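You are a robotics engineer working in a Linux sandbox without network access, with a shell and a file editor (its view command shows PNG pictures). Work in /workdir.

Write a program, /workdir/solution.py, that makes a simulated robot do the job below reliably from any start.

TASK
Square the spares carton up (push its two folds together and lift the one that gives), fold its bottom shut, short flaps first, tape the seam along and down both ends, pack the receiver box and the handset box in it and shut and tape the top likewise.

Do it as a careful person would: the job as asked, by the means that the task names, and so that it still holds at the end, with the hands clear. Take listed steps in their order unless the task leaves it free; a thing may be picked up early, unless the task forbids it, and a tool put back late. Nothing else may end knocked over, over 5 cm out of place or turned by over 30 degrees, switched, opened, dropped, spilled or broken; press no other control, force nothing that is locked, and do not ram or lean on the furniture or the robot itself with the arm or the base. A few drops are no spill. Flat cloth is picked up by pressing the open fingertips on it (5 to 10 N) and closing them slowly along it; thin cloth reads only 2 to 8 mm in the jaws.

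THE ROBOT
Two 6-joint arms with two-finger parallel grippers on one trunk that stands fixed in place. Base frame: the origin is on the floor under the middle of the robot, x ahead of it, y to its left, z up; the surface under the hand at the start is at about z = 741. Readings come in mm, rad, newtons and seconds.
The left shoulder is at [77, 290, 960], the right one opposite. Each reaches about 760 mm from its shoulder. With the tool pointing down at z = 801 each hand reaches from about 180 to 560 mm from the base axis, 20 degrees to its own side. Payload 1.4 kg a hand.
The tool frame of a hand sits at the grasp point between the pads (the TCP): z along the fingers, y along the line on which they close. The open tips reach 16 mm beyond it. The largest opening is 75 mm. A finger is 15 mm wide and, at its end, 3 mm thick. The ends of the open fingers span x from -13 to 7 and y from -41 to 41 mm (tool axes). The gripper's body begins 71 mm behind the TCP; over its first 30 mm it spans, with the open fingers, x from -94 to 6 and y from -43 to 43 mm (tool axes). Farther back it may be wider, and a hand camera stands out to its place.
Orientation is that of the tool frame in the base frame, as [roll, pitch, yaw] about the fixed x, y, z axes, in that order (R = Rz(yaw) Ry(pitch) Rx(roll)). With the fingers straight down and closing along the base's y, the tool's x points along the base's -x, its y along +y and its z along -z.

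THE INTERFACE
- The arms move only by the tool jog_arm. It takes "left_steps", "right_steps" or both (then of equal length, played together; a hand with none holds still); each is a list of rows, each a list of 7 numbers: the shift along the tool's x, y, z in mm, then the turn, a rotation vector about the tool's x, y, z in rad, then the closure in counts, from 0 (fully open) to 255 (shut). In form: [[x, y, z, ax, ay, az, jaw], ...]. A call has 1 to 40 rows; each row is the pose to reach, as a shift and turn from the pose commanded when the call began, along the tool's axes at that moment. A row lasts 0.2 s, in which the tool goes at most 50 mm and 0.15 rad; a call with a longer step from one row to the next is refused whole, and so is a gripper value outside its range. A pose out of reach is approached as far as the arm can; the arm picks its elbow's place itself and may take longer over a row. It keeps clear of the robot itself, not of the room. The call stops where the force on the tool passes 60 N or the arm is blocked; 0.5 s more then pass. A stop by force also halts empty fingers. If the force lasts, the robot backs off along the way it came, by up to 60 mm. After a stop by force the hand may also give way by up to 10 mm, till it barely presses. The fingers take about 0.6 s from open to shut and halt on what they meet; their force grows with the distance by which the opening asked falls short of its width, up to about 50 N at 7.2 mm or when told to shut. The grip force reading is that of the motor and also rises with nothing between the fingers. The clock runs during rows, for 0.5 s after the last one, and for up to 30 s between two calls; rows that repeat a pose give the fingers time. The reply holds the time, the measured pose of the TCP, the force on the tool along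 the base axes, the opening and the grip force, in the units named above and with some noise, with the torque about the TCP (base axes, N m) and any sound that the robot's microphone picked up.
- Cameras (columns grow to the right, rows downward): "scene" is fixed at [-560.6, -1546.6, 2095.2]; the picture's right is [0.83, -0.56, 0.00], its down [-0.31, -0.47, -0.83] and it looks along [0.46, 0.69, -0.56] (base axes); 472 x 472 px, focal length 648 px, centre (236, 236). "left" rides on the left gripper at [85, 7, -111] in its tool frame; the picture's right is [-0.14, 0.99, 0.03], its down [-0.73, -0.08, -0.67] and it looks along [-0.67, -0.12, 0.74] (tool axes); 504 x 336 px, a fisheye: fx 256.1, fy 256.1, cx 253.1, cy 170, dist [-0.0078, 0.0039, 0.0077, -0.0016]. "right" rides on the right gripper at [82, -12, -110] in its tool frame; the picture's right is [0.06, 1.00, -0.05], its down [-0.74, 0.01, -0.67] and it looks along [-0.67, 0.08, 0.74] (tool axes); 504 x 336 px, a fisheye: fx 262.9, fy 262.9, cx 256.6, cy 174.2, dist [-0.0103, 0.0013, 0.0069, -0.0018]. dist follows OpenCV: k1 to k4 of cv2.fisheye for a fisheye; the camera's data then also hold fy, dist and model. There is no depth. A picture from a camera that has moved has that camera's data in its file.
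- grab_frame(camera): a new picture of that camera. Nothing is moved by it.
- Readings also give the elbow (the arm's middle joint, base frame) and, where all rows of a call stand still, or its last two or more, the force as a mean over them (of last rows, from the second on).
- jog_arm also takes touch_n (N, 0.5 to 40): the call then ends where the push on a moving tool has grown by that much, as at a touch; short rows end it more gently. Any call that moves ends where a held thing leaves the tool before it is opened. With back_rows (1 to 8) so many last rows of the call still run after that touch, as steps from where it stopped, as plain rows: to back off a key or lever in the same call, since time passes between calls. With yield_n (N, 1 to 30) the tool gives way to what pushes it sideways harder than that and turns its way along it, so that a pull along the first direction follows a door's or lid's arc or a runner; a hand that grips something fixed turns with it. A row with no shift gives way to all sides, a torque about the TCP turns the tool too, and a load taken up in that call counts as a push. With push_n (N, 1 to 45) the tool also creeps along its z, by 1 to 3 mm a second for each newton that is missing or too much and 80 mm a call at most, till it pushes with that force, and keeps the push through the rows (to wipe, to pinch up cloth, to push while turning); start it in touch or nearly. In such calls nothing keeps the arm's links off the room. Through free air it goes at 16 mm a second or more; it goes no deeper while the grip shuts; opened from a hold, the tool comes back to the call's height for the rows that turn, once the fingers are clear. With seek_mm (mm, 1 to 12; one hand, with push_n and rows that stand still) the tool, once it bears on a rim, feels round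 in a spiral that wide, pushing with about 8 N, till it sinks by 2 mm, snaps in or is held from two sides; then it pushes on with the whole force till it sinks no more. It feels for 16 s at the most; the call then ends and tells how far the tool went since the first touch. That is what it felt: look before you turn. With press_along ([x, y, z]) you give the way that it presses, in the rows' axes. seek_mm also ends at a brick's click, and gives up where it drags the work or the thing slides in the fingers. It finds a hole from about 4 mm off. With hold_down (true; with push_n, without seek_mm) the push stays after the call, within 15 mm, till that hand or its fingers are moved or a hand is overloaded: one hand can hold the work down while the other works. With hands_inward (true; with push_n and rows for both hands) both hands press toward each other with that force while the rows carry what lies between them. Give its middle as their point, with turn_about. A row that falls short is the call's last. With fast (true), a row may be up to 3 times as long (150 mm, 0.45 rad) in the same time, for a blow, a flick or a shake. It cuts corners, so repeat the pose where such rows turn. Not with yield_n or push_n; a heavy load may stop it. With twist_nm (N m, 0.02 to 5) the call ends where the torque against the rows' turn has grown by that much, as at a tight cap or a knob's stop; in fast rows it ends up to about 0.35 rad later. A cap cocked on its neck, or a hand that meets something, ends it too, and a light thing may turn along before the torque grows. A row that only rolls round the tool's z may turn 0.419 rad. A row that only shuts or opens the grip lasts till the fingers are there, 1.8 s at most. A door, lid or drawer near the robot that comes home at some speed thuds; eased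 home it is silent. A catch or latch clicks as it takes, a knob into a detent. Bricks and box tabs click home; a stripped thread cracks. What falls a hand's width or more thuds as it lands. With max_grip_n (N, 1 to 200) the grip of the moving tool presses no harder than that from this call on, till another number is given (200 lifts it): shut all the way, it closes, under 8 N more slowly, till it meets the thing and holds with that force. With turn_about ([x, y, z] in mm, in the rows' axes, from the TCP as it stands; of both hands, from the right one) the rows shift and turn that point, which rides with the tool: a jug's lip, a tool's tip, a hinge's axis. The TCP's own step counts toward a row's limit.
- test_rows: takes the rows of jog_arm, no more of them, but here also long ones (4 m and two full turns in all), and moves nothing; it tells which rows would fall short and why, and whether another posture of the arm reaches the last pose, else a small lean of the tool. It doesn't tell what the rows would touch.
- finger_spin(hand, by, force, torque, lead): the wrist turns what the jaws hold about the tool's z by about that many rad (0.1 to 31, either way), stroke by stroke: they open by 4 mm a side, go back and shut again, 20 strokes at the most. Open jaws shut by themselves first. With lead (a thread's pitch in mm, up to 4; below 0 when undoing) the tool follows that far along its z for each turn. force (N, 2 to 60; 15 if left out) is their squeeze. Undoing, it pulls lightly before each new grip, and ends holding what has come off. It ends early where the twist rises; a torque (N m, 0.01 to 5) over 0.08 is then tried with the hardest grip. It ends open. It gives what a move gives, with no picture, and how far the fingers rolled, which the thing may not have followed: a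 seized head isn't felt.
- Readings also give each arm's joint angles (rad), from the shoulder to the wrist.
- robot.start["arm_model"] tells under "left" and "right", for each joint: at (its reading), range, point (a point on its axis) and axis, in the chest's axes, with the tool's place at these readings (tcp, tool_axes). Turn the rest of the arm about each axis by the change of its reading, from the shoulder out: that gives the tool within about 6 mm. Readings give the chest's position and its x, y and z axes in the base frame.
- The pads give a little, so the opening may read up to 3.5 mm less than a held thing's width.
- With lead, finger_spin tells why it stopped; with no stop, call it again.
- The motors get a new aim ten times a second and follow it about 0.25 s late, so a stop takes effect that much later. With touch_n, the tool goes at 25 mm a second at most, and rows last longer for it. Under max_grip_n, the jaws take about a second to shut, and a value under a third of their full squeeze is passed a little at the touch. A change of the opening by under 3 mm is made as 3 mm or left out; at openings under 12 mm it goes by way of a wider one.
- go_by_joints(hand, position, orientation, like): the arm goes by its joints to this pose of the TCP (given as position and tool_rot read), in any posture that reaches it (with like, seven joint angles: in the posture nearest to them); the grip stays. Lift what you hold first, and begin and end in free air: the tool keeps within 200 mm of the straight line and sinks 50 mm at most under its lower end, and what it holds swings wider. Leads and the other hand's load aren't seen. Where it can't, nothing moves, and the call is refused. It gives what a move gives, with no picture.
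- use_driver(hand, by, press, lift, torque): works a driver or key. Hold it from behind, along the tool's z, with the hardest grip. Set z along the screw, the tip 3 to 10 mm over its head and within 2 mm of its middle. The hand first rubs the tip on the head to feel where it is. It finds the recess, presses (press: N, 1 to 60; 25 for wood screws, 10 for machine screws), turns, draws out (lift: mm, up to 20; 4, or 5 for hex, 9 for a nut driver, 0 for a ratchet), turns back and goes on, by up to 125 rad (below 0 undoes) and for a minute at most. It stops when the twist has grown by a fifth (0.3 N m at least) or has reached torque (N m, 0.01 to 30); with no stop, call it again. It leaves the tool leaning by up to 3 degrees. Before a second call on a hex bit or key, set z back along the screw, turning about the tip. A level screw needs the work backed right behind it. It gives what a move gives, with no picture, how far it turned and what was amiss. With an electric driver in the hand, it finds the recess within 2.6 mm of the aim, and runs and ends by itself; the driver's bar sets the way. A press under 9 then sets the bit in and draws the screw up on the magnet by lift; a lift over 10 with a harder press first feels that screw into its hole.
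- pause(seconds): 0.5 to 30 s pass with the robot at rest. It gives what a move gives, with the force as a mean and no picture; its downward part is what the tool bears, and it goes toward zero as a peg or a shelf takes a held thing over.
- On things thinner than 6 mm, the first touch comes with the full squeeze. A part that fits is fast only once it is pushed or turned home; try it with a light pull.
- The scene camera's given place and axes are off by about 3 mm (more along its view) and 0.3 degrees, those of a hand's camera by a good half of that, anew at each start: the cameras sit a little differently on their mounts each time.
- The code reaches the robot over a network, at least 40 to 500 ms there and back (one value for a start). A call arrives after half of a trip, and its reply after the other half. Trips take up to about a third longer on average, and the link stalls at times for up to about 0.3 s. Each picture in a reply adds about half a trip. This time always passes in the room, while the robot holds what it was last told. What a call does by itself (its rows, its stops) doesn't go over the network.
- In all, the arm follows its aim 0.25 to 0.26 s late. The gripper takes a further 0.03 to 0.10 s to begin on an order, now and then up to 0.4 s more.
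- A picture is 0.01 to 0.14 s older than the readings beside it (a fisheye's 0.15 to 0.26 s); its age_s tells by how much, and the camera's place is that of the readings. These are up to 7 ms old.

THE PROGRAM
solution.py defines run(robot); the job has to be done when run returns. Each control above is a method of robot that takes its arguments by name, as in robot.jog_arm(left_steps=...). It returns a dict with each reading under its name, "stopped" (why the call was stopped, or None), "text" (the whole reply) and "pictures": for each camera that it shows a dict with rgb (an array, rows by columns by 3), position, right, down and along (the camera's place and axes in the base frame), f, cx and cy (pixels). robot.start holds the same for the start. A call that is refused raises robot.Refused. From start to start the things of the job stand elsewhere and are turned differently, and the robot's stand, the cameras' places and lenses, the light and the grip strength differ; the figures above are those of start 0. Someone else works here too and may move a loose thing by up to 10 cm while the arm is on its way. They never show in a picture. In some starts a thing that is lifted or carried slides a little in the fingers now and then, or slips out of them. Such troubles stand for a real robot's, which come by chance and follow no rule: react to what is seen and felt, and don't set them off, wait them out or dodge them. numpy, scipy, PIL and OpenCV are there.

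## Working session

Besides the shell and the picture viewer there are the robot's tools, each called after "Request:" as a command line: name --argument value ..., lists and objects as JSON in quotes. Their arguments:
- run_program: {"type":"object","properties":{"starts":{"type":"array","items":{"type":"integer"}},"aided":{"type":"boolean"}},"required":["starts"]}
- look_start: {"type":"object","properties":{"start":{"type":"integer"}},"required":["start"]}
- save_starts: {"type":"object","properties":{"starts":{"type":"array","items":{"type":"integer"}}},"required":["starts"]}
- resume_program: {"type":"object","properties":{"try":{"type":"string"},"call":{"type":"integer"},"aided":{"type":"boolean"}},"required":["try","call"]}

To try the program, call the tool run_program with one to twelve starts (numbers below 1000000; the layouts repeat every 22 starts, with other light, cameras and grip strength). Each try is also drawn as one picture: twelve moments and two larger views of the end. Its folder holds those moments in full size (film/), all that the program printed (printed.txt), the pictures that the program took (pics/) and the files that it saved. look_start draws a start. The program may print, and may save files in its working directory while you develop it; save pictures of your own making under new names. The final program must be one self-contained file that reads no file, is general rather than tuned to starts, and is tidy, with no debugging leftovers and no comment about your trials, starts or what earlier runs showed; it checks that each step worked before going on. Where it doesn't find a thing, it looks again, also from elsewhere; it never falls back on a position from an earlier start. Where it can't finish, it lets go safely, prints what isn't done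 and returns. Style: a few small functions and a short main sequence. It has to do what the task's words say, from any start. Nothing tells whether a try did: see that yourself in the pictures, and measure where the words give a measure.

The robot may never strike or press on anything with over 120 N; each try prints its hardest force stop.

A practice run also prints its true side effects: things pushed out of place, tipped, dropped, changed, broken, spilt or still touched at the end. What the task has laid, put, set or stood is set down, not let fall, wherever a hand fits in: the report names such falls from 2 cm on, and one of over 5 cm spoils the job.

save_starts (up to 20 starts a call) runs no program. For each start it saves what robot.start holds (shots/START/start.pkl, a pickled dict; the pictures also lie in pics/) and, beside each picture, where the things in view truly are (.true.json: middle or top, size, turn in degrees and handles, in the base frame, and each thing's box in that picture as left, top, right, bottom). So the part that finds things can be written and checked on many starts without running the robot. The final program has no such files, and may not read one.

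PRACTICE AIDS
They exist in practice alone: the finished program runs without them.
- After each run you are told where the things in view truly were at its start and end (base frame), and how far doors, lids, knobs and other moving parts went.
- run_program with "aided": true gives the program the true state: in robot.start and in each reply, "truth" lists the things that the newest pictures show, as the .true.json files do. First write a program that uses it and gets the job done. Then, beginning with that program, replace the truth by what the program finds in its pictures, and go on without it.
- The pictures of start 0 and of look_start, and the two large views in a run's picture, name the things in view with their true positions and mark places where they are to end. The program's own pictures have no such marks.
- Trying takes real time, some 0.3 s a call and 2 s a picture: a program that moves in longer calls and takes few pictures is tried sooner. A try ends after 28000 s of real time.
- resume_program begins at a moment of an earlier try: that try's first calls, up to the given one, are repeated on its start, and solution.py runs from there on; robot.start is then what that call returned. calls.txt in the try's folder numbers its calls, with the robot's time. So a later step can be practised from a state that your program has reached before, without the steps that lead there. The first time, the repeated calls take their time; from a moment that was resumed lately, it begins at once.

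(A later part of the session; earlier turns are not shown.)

Request:
run_program --starts '[88,89,90,91,92,93,94,95,96,97,100,107]' --aided true

```text
start 88: the program ran to its end; ended at 1368 s after 514 calls; force stops 0; side effects: none; picture: runs/097_start88/film.png
truly, at the start (base frame, mm): spares carton middle [463.0, -87.0, 743.0], turned -50.0 degrees; receiver box middle [378.0, 126.0, 759.0], turned 130.0 degrees; spares carton inside top [429.0, -115.0, 814.0], turned -50.0 degrees; handset box middle [335.0, 259.0, 756.0], turned -109.0 degrees; spares carton left bottom flap middle [381.0, -117.0, 749.0], turned to 0.0 degrees (shut 90.0, open 0.0); spares carton front bottom flap middle [397.0, -142.0, 743.0], turned to 0.0 degrees (shut 90.0, open 0.0); spares carton left wall middle [444.0, -64.0, 749.0], turned to 2.0 degrees (shut 90.0, open 0.0); spares carton back bottom flap middle [487.0, -250.0, 751.0], turned to 0.0 degrees (shut 90.0, open 0.0); spares carton left top flap middle [507.0, -11.0, 749.0], turned to 0.0 degrees (shut 90.0, open 0.0); spares carton front top flap middle [530.0, -32.0, 743.0], turned to 0.0 degrees (shut 90.0, open 0.0); spares carton back wall middle [553.0, -194.0, 751.0], turned to 178.0 degrees (shut 90.0, open 0.0); spares carton back top flap middle [619.0, -139.0, 751.0], turned to 0.0 degrees (shut 90.0, open 0.0); blue tape gun middle [470.0, -513.0, 770.0], turned 56.0 degrees
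truly, at the end (base frame, mm): spares carton middle [506.0, -30.0, 793.0], turned -37.0 degrees; spares carton left wall middle [384.0, -27.0, 793.0], turned to 87.8 degrees (shut 90.0, open 0.0); spares carton left top flap middle [413.0, -47.0, 839.0], turned to 91.6 degrees (shut 90.0, open 0.0); spares carton right wall middle [546.0, -150.0, 793.0], turned to 87.8 degrees (shut 90.0, open 0.0); spares carton front top flap middle [485.0, -58.0, 844.0], turned to 90.4 degrees (shut 90.0, open 0.0); spares carton right top flap middle [517.0, -129.0, 840.0], turned to 90.2 degrees (shut 90.0, open 0.0); spares carton back top flap middle [445.0, -119.0, 844.0], turned to 90.3 degrees (shut 90.0, open 0.0); spares carton back wall middle [424.0, -147.0, 793.0], turned to 92.2 degrees (shut 90.0, open 0.0); spares carton front bottom flap middle [485.0, -58.0, 743.0], turned to 90.0 degrees (shut 90.0, open 0.0); spares carton back bottom flap middle [445.0, -119.0, 743.0], turned to 90.0 degrees (shut 90.0, open 0.0); spares carton right bottom flap middle [517.0, -129.0, 746.0], turned to 89.7 degrees (shut 90.0, open 0.0); carton leaflet middle [862.0, -41.0, 874.0], turned -84.0 degrees; blue tape gun middle [470.0, -514.0, 770.0], turned 58.0 degrees
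truly, parts that move: spares carton left bottom flap turns from 90 (shut) to 0 (open) degrees: 0 at the start, 0 to 151.8 on the way, 89.7 at the end; spares carton front bottom flap turns from 90 (shut) to 0 (open) degrees: 0 at the start, -0.9 to 90.4 on the way, 90 at the end; spares carton left wall turns from 90 (shut) to 0 (open) degrees: 2 at the start, 2 to 135 on the way, 87.8 at the end; spares carton back bottom flap turns from 90 (shut) to 0 (open) degrees: 0 at the start, 0 to 90.5 on the way, 90 at the end; spares carton left top flap turns from 90 (shut) to 0 (open) degrees: 0 at the start, -71.6 to 151.7 on the way, 91.6 at the end; spares carton front top flap turns from 90 (shut) to 0 (open) degrees: 0 at the start, -9.3 to 90.4 on the way, 90.4 at the end; spares carton back wall turns from 90 (shut) to 0 (open) degrees: 178 at the start, 45 to 178 on the way, 92.2 at the end; spares carton back top flap turns from 90 (shut) to 0 (open) degrees: 0 at the start, -11.2 to 90.4 on the way, 90.3 at the end
[ WARN:0@1576.285] global loadsave.cpp:1063 imwrite_ Unsupported depth image for selected encoder is fallbacked to CV_8U.

start 89: the program ran to its end; ended at 1851 s after 809 calls; force stops 0; side effects: none; picture: runs/097_start89/film.png
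truly, at the start (base frame, mm): receiver box middle [657.0, 108.0, 766.0], turned 4.0 degrees; spares carton inside top [499.0, -37.0, 822.0], turned -137.0 degrees; handset box middle [475.0, 170.0, 763.0], turned 89.0 degrees; spares carton back bottom flap middle [369.0, -102.0, 759.0], turned to 0.0 degrees (shut 90.0, open 0.0); spares carton right bottom flap middle [349.0, -125.0, 753.0], turned to -0.0 degrees (shut 90.0, open 0.0); spares carton back wall middle [427.0, -165.0, 759.0], turned to 178.0 degrees (shut 90.0, open 0.0); spares carton right wall middle [405.0, -186.0, 753.0], turned to 2.0 degrees (shut 90.0, open 0.0); spares carton left bottom flap middle [496.0, 11.0, 757.0], turned to 0.0 degrees (shut 90.0, open 0.0); spares carton front bottom flap middle [471.0, -7.0, 750.0], turned to 0.0 degrees (shut 90.0, open 0.0); spares carton right top flap middle [462.0, -246.0, 753.0], turned to -0.0 degrees (shut 90.0, open 0.0); spares carton back top flap middle [486.0, -228.0, 759.0], turned to 0.0 degrees (shut 90.0, open 0.0); spares carton left wall middle [552.0, -49.0, 757.0], turned to 2.0 degrees (shut 90.0, open 0.0); spares carton front top flap middle [589.0, -133.0, 750.0], turned to 0.0 degrees (shut 90.0, open 0.0); spares carton left top flap middle [608.0, -110.0, 757.0], turned to 0.0 degrees (shut 90.0, open 0.0)
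truly, at the end (base frame, mm): spares carton middle [503.0, -34.0, 801.0], turned -38.0 degrees; blue tape gun middle [640.0, -382.0, 776.0], turned 86.0 degrees; spares carton right wall middle [542.0, -155.0, 801.0], turned to 87.2 degrees (shut 90.0, open 0.0); spares carton back wall middle [420.0, -151.0, 801.0], turned to 92.8 degrees (shut 90.0, open 0.0); spares carton back top flap middle [442.0, -123.0, 851.0], turned to 90.3 degrees (shut 90.0, open 0.0); spares carton front top flap middle [481.0, -62.0, 851.0], turned to 90.4 degrees (shut 90.0, open 0.0)
truly, parts that move: spares carton back bottom flap turns from 90 (shut) to 0 (open) degrees: 0 at the start, 0 to 90.5 on the way, 90 at the end; spares carton right bottom flap turns from 90 (shut) to 0 (open) degrees: -0 at the start, -0 to 157.7 on the way, 89.7 at the end; spares carton back wall turns from 90 (shut) to 0 (open) degrees: 178 at the start, 45 to 178 on the way, 92.8 at the end; spares carton right wall turns from 90 (shut) to 0 (open) degrees: 2 at the start, 2 to 135 on the way, 87.2 at the end; spares carton left bottom flap turns from 90 (shut) to 0 (open) degrees: 0 at the start, 0 to 150.6 on the way, 89.7 at the end; spares carton front bottom flap turns from 90 (shut) to 0 (open) degrees: 0 at the start, -0.8 to 90.4 on the way, 90 at the end; spares carton right top flap turns from 90 (shut) to 0 (open) degrees: -0 at the start, -71.3 to 143.6 on the way, 90.5 at the end; spares carton back top flap turns from 90 (shut) to 0 (open) degrees: 0 at the start, -12.9 to 90.4 on the way, 90.3 at the end

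start 90: the program ran to its end; ended at 1296 s after 456 calls; force stops 0; side effects: none; picture: runs/097_start90/film.png
truly, at the start (base frame, mm): receiver box middle [329.0, 79.0, 753.0], turned 125.0 degrees; spares carton inside top [493.0, -65.0, 808.0], turned 179.0 degrees; handset box middle [567.0, 162.0, 750.0], turned -49.0 degrees; spares carton back top flap middle [352.0, -194.0, 745.0], turned to 0.0 degrees (shut 90.0, open 0.0); spares carton back wall middle [353.0, -108.0, 745.0], turned to 178.0 degrees (shut 90.0, open 0.0); spares carton right bottom flap middle [324.0, -25.0, 739.0], turned to -0.0 degrees (shut 90.0, open 0.0); spares carton back bottom flap middle [354.0, -22.0, 745.0], turned to 0.0 degrees (shut 90.0, open 0.0); spares carton front top flap middle [492.0, -196.0, 737.0], turned to 0.0 degrees (shut 90.0, open 0.0); spares carton left top flap middle [522.0, -192.0, 743.0], turned to 0.0 degrees (shut 90.0, open 0.0); spares carton left wall middle [523.0, -110.0, 743.0], turned to 2.0 degrees (shut 90.0, open 0.0); spares carton front bottom flap middle [494.0, -23.0, 737.0], turned to 0.0 degrees (shut 90.0, open 0.0); spares carton left bottom flap middle [524.0, -27.0, 743.0], turned to 0.0 degrees (shut 90.0, open 0.0)
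truly, at the end (base frame, mm): spares carton middle [504.0, -28.0, 787.0], turned -38.0 degrees; spares carton left wall middle [381.0, -24.0, 787.0], turned to 87.9 degrees (shut 90.0, open 0.0); spares carton left top flap middle [410.0, -45.0, 834.0], turned to 90.0 degrees (shut 90.0, open 0.0); spares carton right wall middle [542.0, -149.0, 787.0], turned to 87.9 degrees (shut 90.0, open 0.0); spares carton right top flap middle [513.0, -128.0, 834.0], turned to 90.0 degrees (shut 90.0, open 0.0); spares carton back top flap middle [441.0, -116.0, 838.0], turned to 90.3 degrees (shut 90.0, open 0.0); spares carton front top flap middle [482.0, -56.0, 838.0], turned to 90.3 degrees (shut 90.0, open 0.0); spares carton back wall middle [419.0, -144.0, 787.0], turned to 92.1 degrees (shut 90.0, open 0.0); spares carton back bottom flap middle [441.0, -116.0, 737.0], turned to 90.0 degrees (shut 90.0, open 0.0); spares carton front bottom flap middle [482.0, -56.0, 737.0], turned to 90.0 degrees (shut 90.0, open 0.0); carton leaflet middle [865.0, -57.0, 868.0], turned -97.0 degrees; blue tape gun middle [491.0, -518.0, 764.0], turned 31.0 degrees
truly, parts that move: spares carton back top flap turns from 90 (shut) to 0 (open) degrees: 0 at the start, -11.4 to 90.4 on the way, 90.3 at the end; spares carton back wall turns from 90 (shut) to 0 (open) degrees: 178 at the start, 45 to 178 on the way, 92.1 at the end; spares carton right bottom flap turns from 90 (shut) to 0 (open) degrees: -0 at the start, -0.1 to 148.6 on the way, 89.7 at the end; spares carton back bottom flap turns from 90 (shut) to 0 (open) degrees: 0 at the start, 0 to 90.4 on the way, 90 at the end; spares carton front top flap turns from 90 (shut) to 0 (open) degrees: 0 at the start, -8.9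 to 90.3 on the way, 90.3 at the end; spares carton left top flap turns from 90 (shut) to 0 (open) degrees: 0 at the start, -77.3 to 146.7 on the way, 90 at the end; spares carton left wall turns from 90 (shut) to 0 (open) degrees: 2 at the start, 2 to 135 on the way, 87.9 at the end; spares carton front bottom flap turns from 90 (shut) to 0 (open) degrees: 0 at the start, -0.6 to 90.4 on the way, 90 at the end
[ WARN:0@1463.070] global loadsave.cpp:1063 imwrite_ Unsupported depth image for selected encoder is fallbacked to CV_8U.

start 91: the program ran to its end; ended at 1355 s after 470 calls; force stops 0; side effects: none; picture: runs/097_start91/film.png
truly, at the start (base frame, mm): spares carton middle [496.0, -247.0, 746.0], turned -101.0 degrees; receiver box middle [484.0, -4.0, 762.0], turned -72.0 degrees; spares carton inside top [452.0, -239.0, 818.0], turned -101.0 degrees; handset box middle [613.0, 4.0, 759.0], turned 144.0 degrees; spares carton back bottom flap middle [385.0, -368.0, 755.0], turned to 0.0 degrees (shut 90.0, open 0.0); spares carton right bottom flap middle [383.0, -399.0, 748.0], turned to -0.0 degrees (shut 90.0, open 0.0); spares carton front bottom flap middle [411.0, -231.0, 746.0], turned to 0.0 degrees (shut 90.0, open 0.0); spares carton left bottom flap middle [421.0, -202.0, 752.0], turned to 0.0 degrees (shut 90.0, open 0.0); spares carton back wall middle [470.0, -384.0, 755.0], turned to 178.0 degrees (shut 90.0, open 0.0); spares carton left wall middle [502.0, -217.0, 752.0], turned to 2.0 degrees (shut 90.0, open 0.0); spares carton back top flap middle [555.0, -401.0, 755.0], turned to 0.0 degrees (shut 90.0, open 0.0); spares carton front top flap middle [581.0, -263.0, 746.0], turned to 0.0 degrees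 (shut 90.0, open 0.0); spares carton left top flap middle [583.0, -233.0, 752.0], turned to 0.0 degrees (shut 90.0, open 0.0)
truly, at the end (base frame, mm): spares carton middle [508.0, -38.0, 797.0], turned -35.0 degrees; spares carton left wall middle [385.0, -40.0, 797.0], turned to 88.2 degrees (shut 90.0, open 0.0); spares carton right wall middle [552.0, -156.0, 797.0], turned to 88.2 degrees (shut 90.0, open 0.0); spares carton right top flap middle [523.0, -137.0, 842.0], turned to 92.4 degrees (shut 90.0, open 0.0); spares carton left top flap middle [415.0, -59.0, 839.0], turned to 96.4 degrees (shut 90.0, open 0.0); spares carton right bottom flap middle [523.0, -137.0, 750.0], turned to 89.7 degrees (shut 90.0, open 0.0); spares carton front top flap middle [488.0, -67.0, 847.0], turned to 90.6 degrees (shut 90.0, open 0.0); spares carton back top flap middle [450.0, -129.0, 847.0], turned to 90.4 degrees (shut 90.0, open 0.0); spares carton back wall middle [429.0, -158.0, 797.0], turned to 91.8 degrees (shut 90.0, open 0.0); spares carton front bottom flap middle [488.0, -67.0, 746.0], turned to 90.0 degrees (shut 90.0, open 0.0); spares carton back bottom flap middle [450.0, -129.0, 746.0], turned to 90.0 degrees (shut 90.0, open 0.0); carton leaflet middle [935.0, -275.0, 877.0], turned -115.0 degrees
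truly, parts that move: spares carton back bottom flap turns from 90 (shut) to 0 (open) degrees: 0 at the start, -0.1 to 90.4 on the way, 90 at the end; spares carton right bottom flap turns from 90 (shut) to 0 (open) degrees: -0 at the start, -0 to 152.9 on the way, 89.7 at the end; spares carton front bottom flap turns from 90 (shut) to 0 (open) degrees: 0 at the start, -1.4 to 90.5 on the way, 90 at the end; spares carton left bottom flap turns from 90 (shut) to 0 (open) degrees: 0 at the start, 0 to 158.2 on the way, 89.7 at the end; spares carton back wall turns from 90 (shut) to 0 (open) degrees: 178 at the start, 45 to 178 on the way, 91.8 at the end; spares carton left wall turns from 90 (shut) to 0 (open) degrees: 2 at the start, 2 to 135 on the way, 88.2 at the end; spares carton back top flap turns from 90 (shut) to 0 (open) degrees: 0 at the start, -13.4 to 90.5 on the way, 90.4 at the end; spares carton front top flap turns from 90 (shut) to 0 (open) degrees: 0 at the start, -11.7 to 90.6 on the way, 90.6 at the end
[ WARN:0@1466.658] global loadsave.cpp:1063 imwrite_ Unsupported depth image for selected encoder is fallbacked to CV_8U.

start 92: the program ran to its end; ended at 1610 s after 607 calls; force stops 0; side effects: none; picture: runs/097_start92/film.png
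truly, at the start (base frame, mm): spares carton middle [360.0, -103.0, 738.0], turned -82.0 degrees; receiver box middle [351.0, 235.0, 753.0], turned -173.0 degrees; spares carton inside top [316.0, -109.0, 809.0], turned -82.0 degrees; handset box middle [502.0, 103.0, 750.0], turned 174.0 degrees; spares carton left bottom flap middle [274.0, -85.0, 744.0], turned to 0.0 degrees (shut 90.0, open 0.0); spares carton front bottom flap middle [275.0, -115.0, 738.0], turned to 0.0 degrees (shut 90.0, open 0.0); spares carton left wall middle [356.0, -73.0, 744.0], turned to 2.0 degrees (shut 90.0, open 0.0); spares carton back bottom flap middle [295.0, -254.0, 747.0], turned to 0.0 degrees (shut 90.0, open 0.0); spares carton back wall middle [381.0, -241.0, 747.0], turned to 178.0 degrees (shut 90.0, open 0.0); spares carton left top flap middle [437.0, -61.0, 744.0], turned to 0.0 degrees (shut 90.0, open 0.0); spares carton front top flap middle [445.0, -90.0, 738.0], turned to 0.0 degrees (shut 90.0, open 0.0); spares carton right wall middle [385.0, -271.0, 740.0], turned to 2.0 degrees (shut 90.0, open 0.0); spares carton back top flap middle [466.0, -228.0, 747.0], turned to 0.0 degrees (shut 90.0, open 0.0)
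truly, at the end (base frame, mm): spares carton middle [505.0, -30.0, 788.0], turned -36.0 degrees; spares carton left wall middle [382.0, -30.0, 788.0], turned to 87.5 degrees (shut 90.0, open 0.0); spares carton right wall middle [547.0, -150.0, 788.0], turned to 87.5 degrees (shut 90.0, open 0.0); spares carton right top flap middle [517.0, -130.0, 835.0], turned to 90.0 degrees (shut 90.0, open 0.0); spares carton front top flap middle [484.0, -59.0, 839.0], turned to 90.3 degrees (shut 90.0, open 0.0); carton leaflet middle [830.0, -139.0, 869.0], turned -70.0 degrees; spares carton back top flap middle [446.0, -121.0, 839.0], turned to 90.3 degrees (shut 90.0, open 0.0); spares carton right bottom flap middle [517.0, -130.0, 741.0], turned to 89.7 degrees (shut 90.0, open 0.0); spares carton back wall middle [425.0, -150.0, 788.0], turned to 92.5 degrees (shut 90.0, open 0.0); spares carton front bottom flap middle [484.0, -59.0, 738.0], turned to 90.0 degrees (shut 90.0, open 0.0); spares carton back bottom flap middle [446.0, -121.0, 738.0], turned to 90.0 degrees (shut 90.0, open 0.0); blue tape gun middle [543.0, -498.0, 765.0], turned 19.0 degrees
truly, parts that move: spares carton left bottom flap turns from 90 (shut) to 0 (open) degrees: 0 at the start, 0 to 143.1 on the way, 89.7 at the end; spares carton front bottom flap turns from 90 (shut) to 0 (open) degrees: 0 at the start, -0.7 to 90.5 on the way, 90 at the end; spares carton left wall turns from 90 (shut) to 0 (open) degrees: 2 at the start, 2 to 135 on the way, 87.5 at the end; spares carton back bottom flap turns from 90 (shut) to 0 (open) degrees: 0 at the start, 0 to 90.5 on the way, 90 at the end; spares carton back wall turns from 90 (shut) to 0 (open) degrees: 178 at the start, 45 to 178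 on the way, 92.5 at the end; spares carton left top flap turns from 90 (shut) to 0 (open) degrees: 0 at the start, -65.9 to 149 on the way, 90.3 at the end; spares carton front top flap turns from 90 (shut) to 0 (open) degrees: 0 at the start, -9.1 to 90.3 on the way, 90.3 at the end; spares carton right wall turns from 90 (shut) to 0 (open) degrees: 2 at the start, 2 to 135 on the way, 87.5 at the end
[ WARN:0@1722.566] global loadsave.cpp:1063 imwrite_ Unsupported depth image for selected encoder is fallbacked to CV_8U.

start 93: the program ran to its end; ended at 573 s after 319 calls; force stops 0; side effects: none; picture: runs/097_start93/film.png
truly, at the start (base frame, mm): spares carton middle [544.0, -252.0, 740.0], turned -98.0 degrees; receiver box middle [484.0, -12.0, 757.0], turned 19.0 degrees; spares carton inside top [500.0, -245.0, 811.0], turned -98.0 degrees; handset box middle [663.0, 89.0, 754.0], turned -134.0 degrees; spares carton front bottom flap middle [459.0, -240.0, 740.0], turned to 0.0 degrees (shut 90.0, open 0.0); spares carton left bottom flap middle [467.0, -210.0, 746.0], turned to 0.0 degrees (shut 90.0, open 0.0); spares carton back bottom flap middle [439.0, -378.0, 749.0], turned to 0.0 degrees (shut 90.0, open 0.0); spares carton right bottom flap middle [439.0, -408.0, 742.0], turned to -0.0 degrees (shut 90.0, open 0.0); spares carton left wall middle [548.0, -222.0, 746.0], turned to 2.0 degrees (shut 90.0, open 0.0); spares carton back wall middle [524.0, -390.0, 749.0], turned to 178.0 degrees (shut 90.0, open 0.0); spares carton right wall middle [520.0, -420.0, 742.0], turned to 2.0 degrees (shut 90.0, open 0.0); spares carton left top flap middle [630.0, -234.0, 746.0], turned to 0.0 degrees (shut 90.0,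 open 0.0); spares carton front top flap middle [630.0, -264.0, 740.0], turned to 0.0 degrees (shut 90.0, open 0.0); spares carton back top flap middle [610.0, -402.0, 749.0], turned to 0.0 degrees (shut 90.0, open 0.0)
truly, at the end (base frame, mm): spares carton middle [544.0, -252.0, 740.0], turned -98.0 degrees; receiver box middle [484.0, -12.0, 757.0], turned 19.0 degrees; spares carton inside top [500.0, -245.0, 811.0], turned -98.0 degrees; handset box middle [643.0, 65.0, 754.0], turned -138.0 degrees; spares carton left top flap middle [630.0, -234.0, 746.0], turned to 0.0 degrees (shut 90.0, open 0.0); spares carton left wall middle [548.0, -222.0, 746.0], turned to 2.0 degrees (shut 90.0, open 0.0); spares carton back bottom flap middle [439.0, -378.0, 749.0], turned to 0.0 degrees (shut 90.0, open 0.0); spares carton left bottom flap middle [467.0, -210.0, 746.0], turned to 0.0 degrees (shut 90.0, open 0.0); spares carton right bottom flap middle [439.0, -408.0, 742.0], turned to -0.0 degrees (shut 90.0, open 0.0); spares carton front top flap middle [630.0, -264.0, 740.0], turned to 0.0 degrees (shut 90.0, open 0.0); spares carton front bottom flap middle [459.0, -240.0, 740.0], turned to 0.0 degrees (shut 90.0, open 0.0); spares carton back wall middle [524.0, -390.0, 749.0], turned to 178.0 degrees (shut 90.0, open 0.0); spares carton right wall middle [520.0, -420.0, 742.0], turned to 2.0 degrees (shut 90.0, open 0.0); carton leaflet middle [902.0, -252.0, 871.0], turned -97.0 degrees; spares carton back top flap middle [610.0, -402.0, 749.0], turned to 0.0 degrees (shut 90.0, open 0.0)
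truly, parts that move: spares carton front bottom flap turns from 90 (shut) to 0 (open) degrees: 0 at the start, 0 to 0 on the way, 0 at the end; spares carton left bottom flap turns from 90 (shut) to 0 (open) degrees: 0 at the start, 0 to 0 on the way, 0 at the end; spares carton back bottom flap turns from 90 (shut) to 0 (open) degrees: 0 at the start, 0 to 0 on the way, 0 at the end; spares carton right bottom flap turns from 90 (shut) to 0 (open) degrees: -0 at the start, -0 to -0 on the way, -0 at the end; spares carton left wall turns from 90 (shut) to 0 (open) degrees: 2 at the start, 2 to 2 on the way, 2 at the end; spares carton back wall turns from 90 (shut) to 0 (open) degrees: 178 at the start, 178 to 178 on the way, 178 at the end; spares carton right wall turns from 90 (shut) to 0 (open) degrees: 2 at the start, 2 to 2 on the way, 2 at the end; spares carton left top flap turns from 90 (shut) to 0 (open) degrees: 0 at the start, 0 to 0 on the way, 0 at the end

start 94: the program ran to its end; ended at 1797 s after 705 calls; force stops 0; side effects: none; picture: runs/097_start94/film.png
truly, at the start (base frame, mm): spares carton middle [492.0, -257.0, 735.0], turned -92.0 degrees; receiver box middle [612.0, -33.0, 752.0], turned 74.0 degrees; spares carton inside top [448.0, -255.0, 807.0], turned -92.0 degrees; handset box middle [620.0, 138.0, 749.0], turned 0.0 degrees; spares carton front bottom flap middle [406.0, -253.0, 735.0], turned to 0.0 degrees (shut 90.0, open 0.0); spares carton back bottom flap middle [400.0, -393.0, 744.0], turned to 0.0 degrees (shut 90.0, open 0.0); spares carton left bottom flap middle [411.0, -223.0, 741.0], turned to 0.0 degrees (shut 90.0, open 0.0); spares carton left wall middle [493.0, -226.0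, 741.0], turned to 2.0 degrees (shut 90.0, open 0.0); spares carton back wall middle [486.0, -396.0, 744.0], turned to 178.0 degrees (shut 90.0, open 0.0); spares carton left top flap middle [576.0, -230.0, 741.0], turned to 0.0 degrees (shut 90.0, open 0.0); spares carton front top flap middle [578.0, -260.0, 735.0], turned to 0.0 degrees (shut 90.0, open 0.0); spares carton back top flap middle [573.0, -400.0, 744.0], turned to 0.0 degrees (shut 90.0, open 0.0)
truly, at the end (base frame, mm): spares carton middle [506.0, -34.0, 786.0], turned -34.0 degrees; spares carton left wall middle [383.0, -38.0, 786.0], turned to 88.3 degrees (shut 90.0, open 0.0); spares carton right wall middle [552.0, -151.0, 786.0], turned to 88.3 degrees (shut 90.0, open 0.0); spares carton right top flap middle [522.0, -132.0, 832.0], turned to 90.1 degrees (shut 90.0, open 0.0); spares carton right bottom flap middle [522.0, -132.0, 739.0], turned to 89.7 degrees (shut 90.0, open 0.0); spares carton front top flap middle [486.0, -63.0, 836.0], turned to 90.4 degrees (shut 90.0, open 0.0); spares carton back top flap middle [449.0, -126.0, 836.0], turned to 90.3 degrees (shut 90.0, open 0.0); spares carton front bottom flap middle [486.0, -63.0, 735.0], turned to 90.0 degrees (shut 90.0, open 0.0); spares carton back wall middle [429.0, -155.0, 786.0], turned to 91.7 degrees (shut 90.0, open 0.0); spares carton back bottom flap middle [449.0, -126.0, 735.0], turned to 90.0 degrees (shut 90.0, open 0.0); carton leaflet middle [989.0, -261.0, 866.0], turned -72.0 degrees
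truly, parts that move: spares carton front bottom flap turns from 90 (shut) to 0 (open) degrees: 0 at the start, -1.6 to 90.4 on the way, 90 at the end; spares carton back bottom flap turns from 90 (shut) to 0 (open) degrees: 0 at the start, 0 to 90.5 on the way, 90 at the end; spares carton left bottom flap turns from 90 (shut) to 0 (open) degrees: 0 at the start, 0 to 150.7 on the way, 89.7 at the end; spares carton left wall turns from 90 (shut) to 0 (open) degrees: 2 at the start, 2 to 135 on the way, 88.3 at the end; spares carton back wall turns from 90 (shut) to 0 (open) degrees: 178 at the start, 45 to 178 on the way, 91.7 at the end; spares carton left top flap turns from 90 (shut) to 0 (open) degrees: 0 at the start, -63.1 to 149.8 on the way, 90.6 at the end; spares carton front top flap turns from 90 (shut) to 0 (open) degrees: 0 at the start, -9.5 to 90.4 on the way, 90.4 at the end; spares carton back top flap turns from 90 (shut) to 0 (open) degrees: 0 at the start, -11.1 to 90.4 on the way, 90.3 at the end
[ WARN:0@1906.470] global loadsave.cpp:1063 imwrite_ Unsupported depth image for selected encoder is fallbacked to CV_8U.

start 95: the program ran to its end; ended at 537 s after 292 calls; force stops 0; side effects: none; picture: runs/097_start95/film.png
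truly, at the start (base frame, mm): spares carton middle [390.0, -77.0, 741.0], turned -94.0 degrees; receiver box middle [427.0, 192.0, 757.0], turned -82.0 degrees; spares carton inside top [346.0, -74.0, 813.0], turned -94.0 degrees; handset box middle [577.0, 160.0, 754.0], turned -27.0 degrees; spares carton back wall middle [380.0, -216.0, 750.0], turned to 178.0 degrees (shut 90.0, open 0.0); spares carton back bottom flap middle [294.0, -210.0, 750.0], turned to 0.0 degrees (shut 90.0, open 0.0); spares carton back top flap middle [466.0, -222.0, 750.0], turned to 0.0 degrees (shut 90.0, open 0.0); spares carton front bottom flap middle [304.0, -71.0, 741.0], turned to 0.0 degrees (shut 90.0, open 0.0); spares carton left wall middle [392.0, -47.0, 747.0], turned to 2.0 degrees (shut 90.0, open 0.0); spares carton left bottom flap middle [310.0, -41.0, 747.0], turned to 0.0 degrees (shut 90.0, open 0.0); spares carton front top flap middle [476.0, -83.0, 741.0], turned to 0.0 degrees (shut 90.0, open 0.0); spares carton left top flap middle [475.0, -53.0, 747.0], turned to 0.0 degrees (shut 90.0, open 0.0)
truly, at the end (base frame, mm): spares carton middle [390.0, -77.0, 741.0], turned -94.0 degrees; receiver box middle [423.0, 349.0, 757.0], turned 179.0 degrees; spares carton inside top [346.0, -74.0, 813.0], turned -94.0 degrees; handset box middle [652.0, 114.0, 754.0], turned -28.0 degrees; carton leaflet middle [812.0, -70.0, 872.0], turned -103.0 degrees; spares carton front top flap middle [476.0, -83.0, 741.0], turned to 0.0 degrees (shut 90.0, open 0.0); spares carton left top flap middle [475.0, -53.0, 747.0], turned to 0.0 degrees (shut 90.0, open 0.0); spares carton back top flap middle [466.0, -222.0, 750.0], turned to 0.0 degrees (shut 90.0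, open 0.0); spares carton left wall middle [392.0, -47.0, 747.0], turned to 2.0 degrees (shut 90.0, open 0.0); spares carton back wall middle [380.0, -216.0, 750.0], turned to 178.0 degrees (shut 90.0, open 0.0); spares carton left bottom flap middle [310.0, -41.0, 747.0], turned to 0.0 degrees (shut 90.0, open 0.0); spares carton front bottom flap middle [304.0, -71.0, 741.0], turned to 0.0 degrees (shut 90.0, open 0.0); spares carton back bottom flap middle [294.0, -210.0, 750.0], turned to 0.0 degrees (shut 90.0, open 0.0)
truly, parts that move: spares carton back wall turns from 90 (shut) to 0 (open) degrees: 178 at the start, 178 to 178 on the way, 178 at the end; spares carton back bottom flap turns from 90 (shut) to 0 (open) degrees: 0 at the start, 0 to 0 on the way, 0 at the end; spares carton back top flap turns from 90 (shut) to 0 (open) degrees: 0 at the start, 0 to 0 on the way, 0 at the end; spares carton front bottom flap turns from 90 (shut) to 0 (open) degrees: 0 at the start, 0 to 0 on the way, 0 at the end; spares carton left wall turns from 90 (shut) to 0 (open) degrees: 2 at the start, 2 to 2 on the way, 2 at the end; spares carton left bottom flap turns from 90 (shut) to 0 (open) degrees: 0 at the start, 0 to 0 on the way, 0 at the end; spares carton front top flap turns from 90 (shut) to 0 (open) degrees: 0 at the start, 0 to 0 on the way, 0 at the end; spares carton left top flap turns from 90 (shut) to 0 (open) degrees: 0 at the start, 0 to 0 on the way, 0 at the end

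start 96: the program ran to its end; ended at 1194 s after 457 calls; force stops 0; side effects: none; picture: runs/097_start96/film.png
truly, at the start (base frame, mm): spares carton middle [463.0, -204.0, 738.0], turned -98.0 degrees; receiver box middle [382.0, 45.0, 755.0], turned 90.0 degrees; spares carton inside top [419.0, -197.0, 809.0], turned -98.0 degrees; handset box middle [602.0, -14.0, 752.0], turned -68.0 degrees; spares carton back bottom flap middle [357.0, -330.0, 746.0], turned to 0.0 degrees (shut 90.0, open 0.0); spares carton front bottom flap middle [377.0, -191.0, 738.0], turned to 0.0 degrees (shut 90.0, open 0.0); spares carton left bottom flap middle [386.0, -162.0, 744.0], turned to 0.0 degrees (shut 90.0, open 0.0); spares carton right bottom flap middle [356.0, -360.0, 740.0], turned to -0.0 degrees (shut 90.0, open 0.0); spares carton back wall middle [442.0, -342.0, 746.0], turned to 178.0 degrees (shut 90.0, open 0.0); spares carton left wall middle [467.0, -174.0, 744.0], turned to 2.0 degrees (shut 90.0, open 0.0); spares carton back top flap middle [528.0, -355.0, 746.0], turned to 0.0 degrees (shut 90.0, open 0.0); spares carton front top flap middle [548.0, -216.0, 738.0], turned to 0.0 degrees (shut 90.0, open 0.0); spares carton left top flap middle [549.0, -186.0, 744.0], turned to 0.0 degrees (shut 90.0, open 0.0)
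truly, at the end (base frame, mm): spares carton middle [510.0, -34.0, 788.0], turned -36.0 degrees; spares carton left wall middle [388.0, -34.0, 788.0], turned to 87.2 degrees (shut 90.0, open 0.0); spares carton left top flap middle [418.0, -54.0, 834.0], turned to 91.5 degrees (shut 90.0, open 0.0); spares carton right wall middle [553.0, -154.0, 788.0], turned to 87.2 degrees (shut 90.0, open 0.0); spares carton right top flap middle [523.0, -134.0, 835.0], turned to 90.0 degrees (shut 90.0, open 0.0); spares carton right bottom flap middle [523.0, -134.0, 741.0], turned to 89.7 degrees (shut 90.0, open 0.0); spares carton front top flap middle [489.0, -63.0, 839.0], turned to 90.3 degrees (shut 90.0, open 0.0); spares carton back top flap middle [452.0, -125.0, 839.0], turned to 90.3 degrees (shut 90.0, open 0.0); spares carton back wall middle [431.0, -154.0, 788.0], turned to 92.8 degrees (shut 90.0, open 0.0); spares carton front bottom flap middle [489.0, -63.0, 738.0], turned to 90.0 degrees (shut 90.0, open 0.0); spares carton back bottom flap middle [452.0, -125.0, 738.0], turned to 90.0 degrees (shut 90.0, open 0.0); carton leaflet middle [920.0, -174.0, 869.0], turned -101.0 degrees; blue tape gun middle [567.0, -587.0, 765.0], turned 41.0 degrees
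truly, parts that move: spares carton back bottom flap turns from 90 (shut) to 0 (open) degrees: 0 at the start, 0 to 90.4 on the way, 90 at the end; spares carton front bottom flap turns from 90 (shut) to 0 (open) degrees: 0 at the start, -0.3 to 90.4 on the way, 90 at the end; spares carton left bottom flap turns from 90 (shut) to 0 (open) degrees: 0 at the start, 0 to 152.1 on the way, 89.7 at the end; spares carton right bottom flap turns from 90 (shut) to 0 (open) degrees: -0 at the start, -0 to 155.1 on the way, 89.7 at the end; spares carton back wall turns from 90 (shut) to 0 (open) degrees: 178 at the start, 45 to 178 on the way, 92.8 at the end; spares carton left wall turns from 90 (shut) to 0 (open) degrees: 2 at the start, 2 to 135 on the way, 87.2 at the end; spares carton back top flap turns from 90 (shut) to 0 (open) degrees: 0 at the start, -12.2 to 90.4 on the way, 90.3 at the end; spares carton front top flap turns from 90 (shut) to 0 (open) degrees: 0 at the start, -9.9 to 90.4 on the way, 90.3 at the end
[ WARN:0@1373.567] global loadsave.cpp:1063 imwrite_ Unsupported depth image for selected encoder is fallbacked to CV_8U.

start 97: the program ran to its end; ended at 1513 s after 615 calls; force stops 0; side effects: none; picture: runs/097_start97/film.png
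truly, at the start (base frame, mm): spares carton middle [450.0, -85.0, 744.0], turned -69.0 degrees; receiver box middle [386.0, 134.0, 759.0], turned -41.0 degrees; spares carton inside top [408.0, -101.0, 816.0], turned -69.0 degrees; handset box middle [598.0, 100.0, 756.0], turned 53.0 degrees; spares carton front bottom flap middle [369.0, -116.0, 744.0], turned to 0.0 degrees (shut 90.0, open 0.0); spares carton left bottom flap middle [362.0, -87.0, 750.0], turned to 0.0 degrees (shut 90.0, open 0.0); spares carton back bottom flap middle [420.0, -247.0, 753.0], turned to 0.0 degrees (shut 90.0, open 0.0); spares carton left wall middle [439.0, -57.0, 750.0], turned to 2.0 degrees (shut 90.0, open 0.0); spares carton right bottom flap middle [435.0, -273.0, 746.0], turned to -0.0 degrees (shut 90.0, open 0.0); spares carton back wall middle [501.0, -215.0, 753.0], turned to 178.0 degrees (shut 90.0, open 0.0); spares carton right wall middle [512.0, -243.0, 746.0], turned to 2.0 degrees (shut 90.0, open 0.0); spares carton left top flap middle [515.0, -27.0, 750.0], turned to 0.0 degrees (shut 90.0, open 0.0); spares carton front top flap middle [530.0, -53.0, 744.0], turned to 0.0 degrees (shut 90.0, open 0.0); spares carton back top flap middle [581.0, -184.0, 753.0], turned to 0.0 degrees (shut 90.0, open 0.0); blue tape gun middle [591.0, -473.0, 771.0], turned -16.0 degrees
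truly, at the end (base frame, mm): spares carton middle [480.0, -7.0, 795.0], turned -37.0 degrees; spares carton left wall middle [357.0, -6.0, 795.0], turned to 88.3 degrees (shut 90.0, open 0.0); spares carton left top flap middle [386.0, -26.0, 841.0], turned to 91.4 degrees (shut 90.0, open 0.0); spares carton front top flap middle [458.0, -36.0, 845.0], turned to 90.4 degrees (shut 90.0, open 0.0); spares carton back top flap middle [419.0, -96.0, 845.0], turned to 90.4 degrees (shut 90.0, open 0.0); spares carton back wall middle [397.0, -125.0, 795.0], turned to 91.7 degrees (shut 90.0, open 0.0); spares carton front bottom flap middle [458.0, -36.0, 744.0], turned to 90.0 degrees (shut 90.0, open 0.0); spares carton back bottom flap middle [419.0, -96.0, 744.0], turned to 90.0 degrees (shut 90.0, open 0.0); spares carton right wall middle [520.0, -127.0, 795.0], turned to 88.3 degrees (shut 90.0, open 0.0); spares carton right top flap middle [491.0, -106.0, 841.0], turned to 91.2 degrees (shut 90.0, open 0.0); carton leaflet middle [913.0, -63.0, 875.0], turned -77.0 degrees; blue tape gun middle [592.0, -474.0, 771.0], turned -17.0 degrees
truly, parts that move: spares carton front bottom flap turns from 90 (shut) to 0 (open) degrees: 0 at the start, -0.5 to 90.4 on the way, 90 at the end; spares carton left bottom flap turns from 90 (shut) to 0 (open) degrees: 0 at the start, 0 to 145 on the way, 89.7 at the end; spares carton back bottom flap turns from 90 (shut) to 0 (open) degrees: 0 at the start, 0 to 90.4 on the way, 90 at the end; spares carton left wall turns from 90 (shut) to 0 (open) degrees: 2 at the start, 2 to 135 on the way, 88.3 at the end; spares carton right bottom flap turns from 90 (shut) to 0 (open) degrees: -0 at the start, -0.1 to 148.2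 on the way, 89.7 at the end; spares carton back wall turns from 90 (shut) to 0 (open) degrees: 178 at the start, 45 to 178 on the way, 91.7 at the end; spares carton right wall turns from 90 (shut) to 0 (open) degrees: 2 at the start, 2 to 135 on the way, 88.3 at the end; spares carton left top flap turns from 90 (shut) to 0 (open) degrees: 0 at the start, -73.1 to 151.3 on the way, 91.4 at the end
[ WARN:0@1717.251] global loadsave.cpp:1063 imwrite_ Unsupported depth image for selected encoder is fallbacked to CV_8U.

start 100: the program ran to its end; ended at 1373 s after 450 calls; force stops 0; side effects: none; picture: runs/097_start100/film.png
truly, at the start (base frame, mm): receiver box middle [343.0, 121.0, 747.0], turned 98.0 degrees; spares carton inside top [483.0, -78.0, 804.0], turned -111.0 degrees; handset box middle [472.0, 122.0, 745.0], turned 85.0 degrees; spares carton back bottom flap middle [393.0, -194.0, 741.0], turned to 0.0 degrees (shut 90.0, open 0.0); spares carton back wall middle [474.0, -225.0, 741.0], turned to 178.0 degrees (shut 90.0, open 0.0); spares carton front bottom flap middle [444.0, -63.0, 732.0], turned to 0.0 degrees (shut 90.0, open 0.0); spares carton right wall middle [463.0, -253.0, 735.0], turned to 2.0 degrees (shut 90.0, open 0.0); spares carton left bottom flap middle [459.0, -37.0, 738.0], turned to 0.0 degrees (shut 90.0, open 0.0); spares carton left wall middle [535.0, -67.0, 738.0], turned to 2.0 degrees (shut 90.0, open 0.0); spares carton back top flap middle [554.0, -256.0, 741.0], turned to 0.0 degrees (shut 90.0, open 0.0); spares carton front top flap middle [605.0, -126.0, 732.0], turned to 0.0 degrees (shut 90.0, open 0.0); spares carton left top flap middle [612.0, -97.0, 738.0], turned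 to 0.0 degrees (shut 90.0, open 0.0); blue tape gun middle [518.0, -531.0, 759.0], turned 52.0 degrees
truly, at the end (base frame, mm): spares carton middle [509.0, -37.0, 783.0], turned -38.0 degrees; spares carton left wall middle [384.0, -30.0, 783.0], turned to 90.3 degrees (shut 90.0, open 0.0); spares carton left top flap middle [412.0, -52.0, 827.0], turned to 94.0 degrees (shut 90.0, open 0.0); spares carton right wall middle [545.0, -156.0, 783.0], turned to 90.3 degrees (shut 90.0, open 0.0); spares carton right top flap middle [517.0, -133.0, 828.0], turned to 93.2 degrees (shut 90.0, open 0.0); spares carton back top flap middle [442.0, -121.0, 833.0], turned to 90.6 degrees (shut 90.0, open 0.0); spares carton front top flap middle [487.0, -65.0, 833.0], turned to 90.5 degrees (shut 90.0, open 0.0); spares carton back wall middle [420.0, -149.0, 783.0], turned to 89.7 degrees (shut 90.0, open 0.0); spares carton right bottom flap middle [517.0, -133.0, 736.0], turned to 89.7 degrees (shut 90.0, open 0.0); spares carton back bottom flap middle [442.0, -121.0, 732.0], turned to 90.0 degrees (shut 90.0, open 0.0); spares carton front bottom flap middle [487.0, -65.0, 732.0], turned to 90.0 degrees (shut 90.0, open 0.0); carton leaflet middle [839.0, -330.0, 863.0], turned -84.0 degrees; blue tape gun middle [519.0, -525.0, 759.0], turned 53.0 degrees
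truly, parts that move: spares carton back bottom flap turns from 90 (shut) to 0 (open) degrees: 0 at the start, 0 to 90.5 on the way, 90 at the end; spares carton back wall turns from 90 (shut) to 0 (open) degrees: 178 at the start, 45 to 178 on the way, 89.7 at the end; spares carton front bottom flap turns from 90 (shut) to 0 (open) degrees: 0 at the start, -0.8 to 90.6 on the way, 90 at the end; spares carton right wall turns from 90 (shut) to 0 (open) degrees: 2 at the start, 2 to 135 on the way, 90.3 at the end; spares carton left bottom flap turns from 90 (shut) to 0 (open) degrees: 0 at the start, 0 to 152.1 on the way, 89.7 at the end; spares carton left wall turns from 90 (shut) to 0 (open) degrees: 2 at the start, 2 to 135 on the way, 90.3 at the end; spares carton back top flap turns from 90 (shut) to 0 (open) degrees: 0 at the start, -12.3 to 90.7 on the way, 90.6 at the end; spares carton front top flap turns from 90 (shut) to 0 (open) degrees: 0 at the start, -9 to 90.5 on the way, 90.5 at the end
[ WARN:0@1489.520] global loadsave.cpp:1063 imwrite_ Unsupported depth image for selected encoder is fallbacked to CV_8U.

start 107: the program ran to its end; ended at 1697 s after 611 calls; force stops 0; side effects: none; picture: runs/097_start107/film.png
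truly, at the start (base frame, mm): spares carton middle [430.0, 17.0, 743.0], turned -74.0 degrees; receiver box middle [424.0, 266.0, 758.0], turned -47.0 degrees; spares carton inside top [387.0, 5.0, 814.0], turned -74.0 degrees; handset box middle [661.0, 218.0, 755.0], turned 143.0 degrees; spares carton front bottom flap middle [347.0, -6.0, 743.0], turned to 0.0 degrees (shut 90.0, open 0.0); spares carton left bottom flap middle [343.0, 24.0, 749.0], turned to 0.0 degrees (shut 90.0, open 0.0); spares carton back bottom flap middle [385.0, -141.0, 751.0], turned to 0.0 degrees (shut 90.0, open 0.0); spares carton left wall middle [422.0, 46.0, 749.0], turned to 2.0 degrees (shut 90.0, open 0.0); spares carton left top flap middle [501.0, 68.0, 749.0], turned to 0.0 degrees (shut 90.0, open 0.0); spares carton back wall middle [468.0, -118.0, 751.0], turned to 178.0 degrees (shut 90.0, open 0.0); spares carton front top flap middle [513.0, 41.0, 743.0], turned to 0.0 degrees (shut 90.0, open 0.0); spares carton back top flap middle [551.0, -94.0, 751.0], turned to 0.0 degrees (shut 90.0, open 0.0); blue tape gun middle [503.0, -358.0, 770.0], turned 2.0 degrees
truly, at the end (base frame, mm): spares carton middle [508.0, -32.0, 793.0], turned -37.0 degrees; spares carton left wall middle [383.0, -29.0, 793.0], turned to 89.8 degrees (shut 90.0, open 0.0); spares carton left top flap middle [412.0, -50.0, 839.0], turned to 91.4 degrees (shut 90.0, open 0.0); spares carton right wall middle [547.0, -150.0, 793.0], turned to 89.8 degrees (shut 90.0, open 0.0); spares carton right top flap middle [518.0, -129.0, 839.0], turned to 91.4 degrees (shut 90.0, open 0.0); spares carton back top flap middle [444.0, -119.0, 844.0], turned to 90.4 degrees (shut 90.0, open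 0.0); spares carton front top flap middle [486.0, -61.0, 844.0], turned to 90.2 degrees (shut 90.0, open 0.0); spares carton back wall middle [422.0, -148.0, 793.0], turned to 90.2 degrees (shut 90.0, open 0.0); spares carton right bottom flap middle [518.0, -129.0, 746.0], turned to 89.7 degrees (shut 90.0, open 0.0); spares carton back bottom flap middle [444.0, -119.0, 743.0], turned to 90.0 degrees (shut 90.0, open 0.0); spares carton front bottom flap middle [486.0, -61.0, 743.0], turned to 90.0 degrees (shut 90.0, open 0.0); blue tape gun middle [505.0, -357.0, 770.0], turned 2.0 degrees; carton leaflet middle [955.0, -3.0, 874.0], turned -91.0 degrees
truly, parts that move: spares carton front bottom flap turns from 90 (shut) to 0 (open) degrees: 0 at the start, -1 to 90.4 on the way, 90 at the end; spares carton left bottom flap turns from 90 (shut) to 0 (open) degrees: 0 at the start, 0 to 148 on the way, 89.7 at the end; spares carton back bottom flap turns from 90 (shut) to 0 (open) degrees: 0 at the start, 0 to 90.3 on the way, 90 at the end; spares carton left wall turns from 90 (shut) to 0 (open) degrees: 2 at the start, 2 to 135 on the way, 89.8 at the end; spares carton left top flap turns from 90 (shut) to 0 (open) degrees: 0 at the start, -76.7 to 150.4 on the way, 91.4 at the end; spares carton back wall turns from 90 (shut) to 0 (open) degrees: 178 at the start, 45 to 178 on the way, 90.2 at the end; spares carton front top flap turns from 90 (shut) to 0 (open) degrees: 0 at the start, -8.6 to 90.2 on the way, 90.2 at the end; spares carton back top flap turns from 90 (shut) to 0 (open) degrees: 0 at the start, -10.7 to 90.5 on the way, 90.4 at the end
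[ WARN:0@1887.465] global loadsave.cpp:1063 imwrite_ Unsupported depth image for selected encoder is fallbacked to CV_8U.
```

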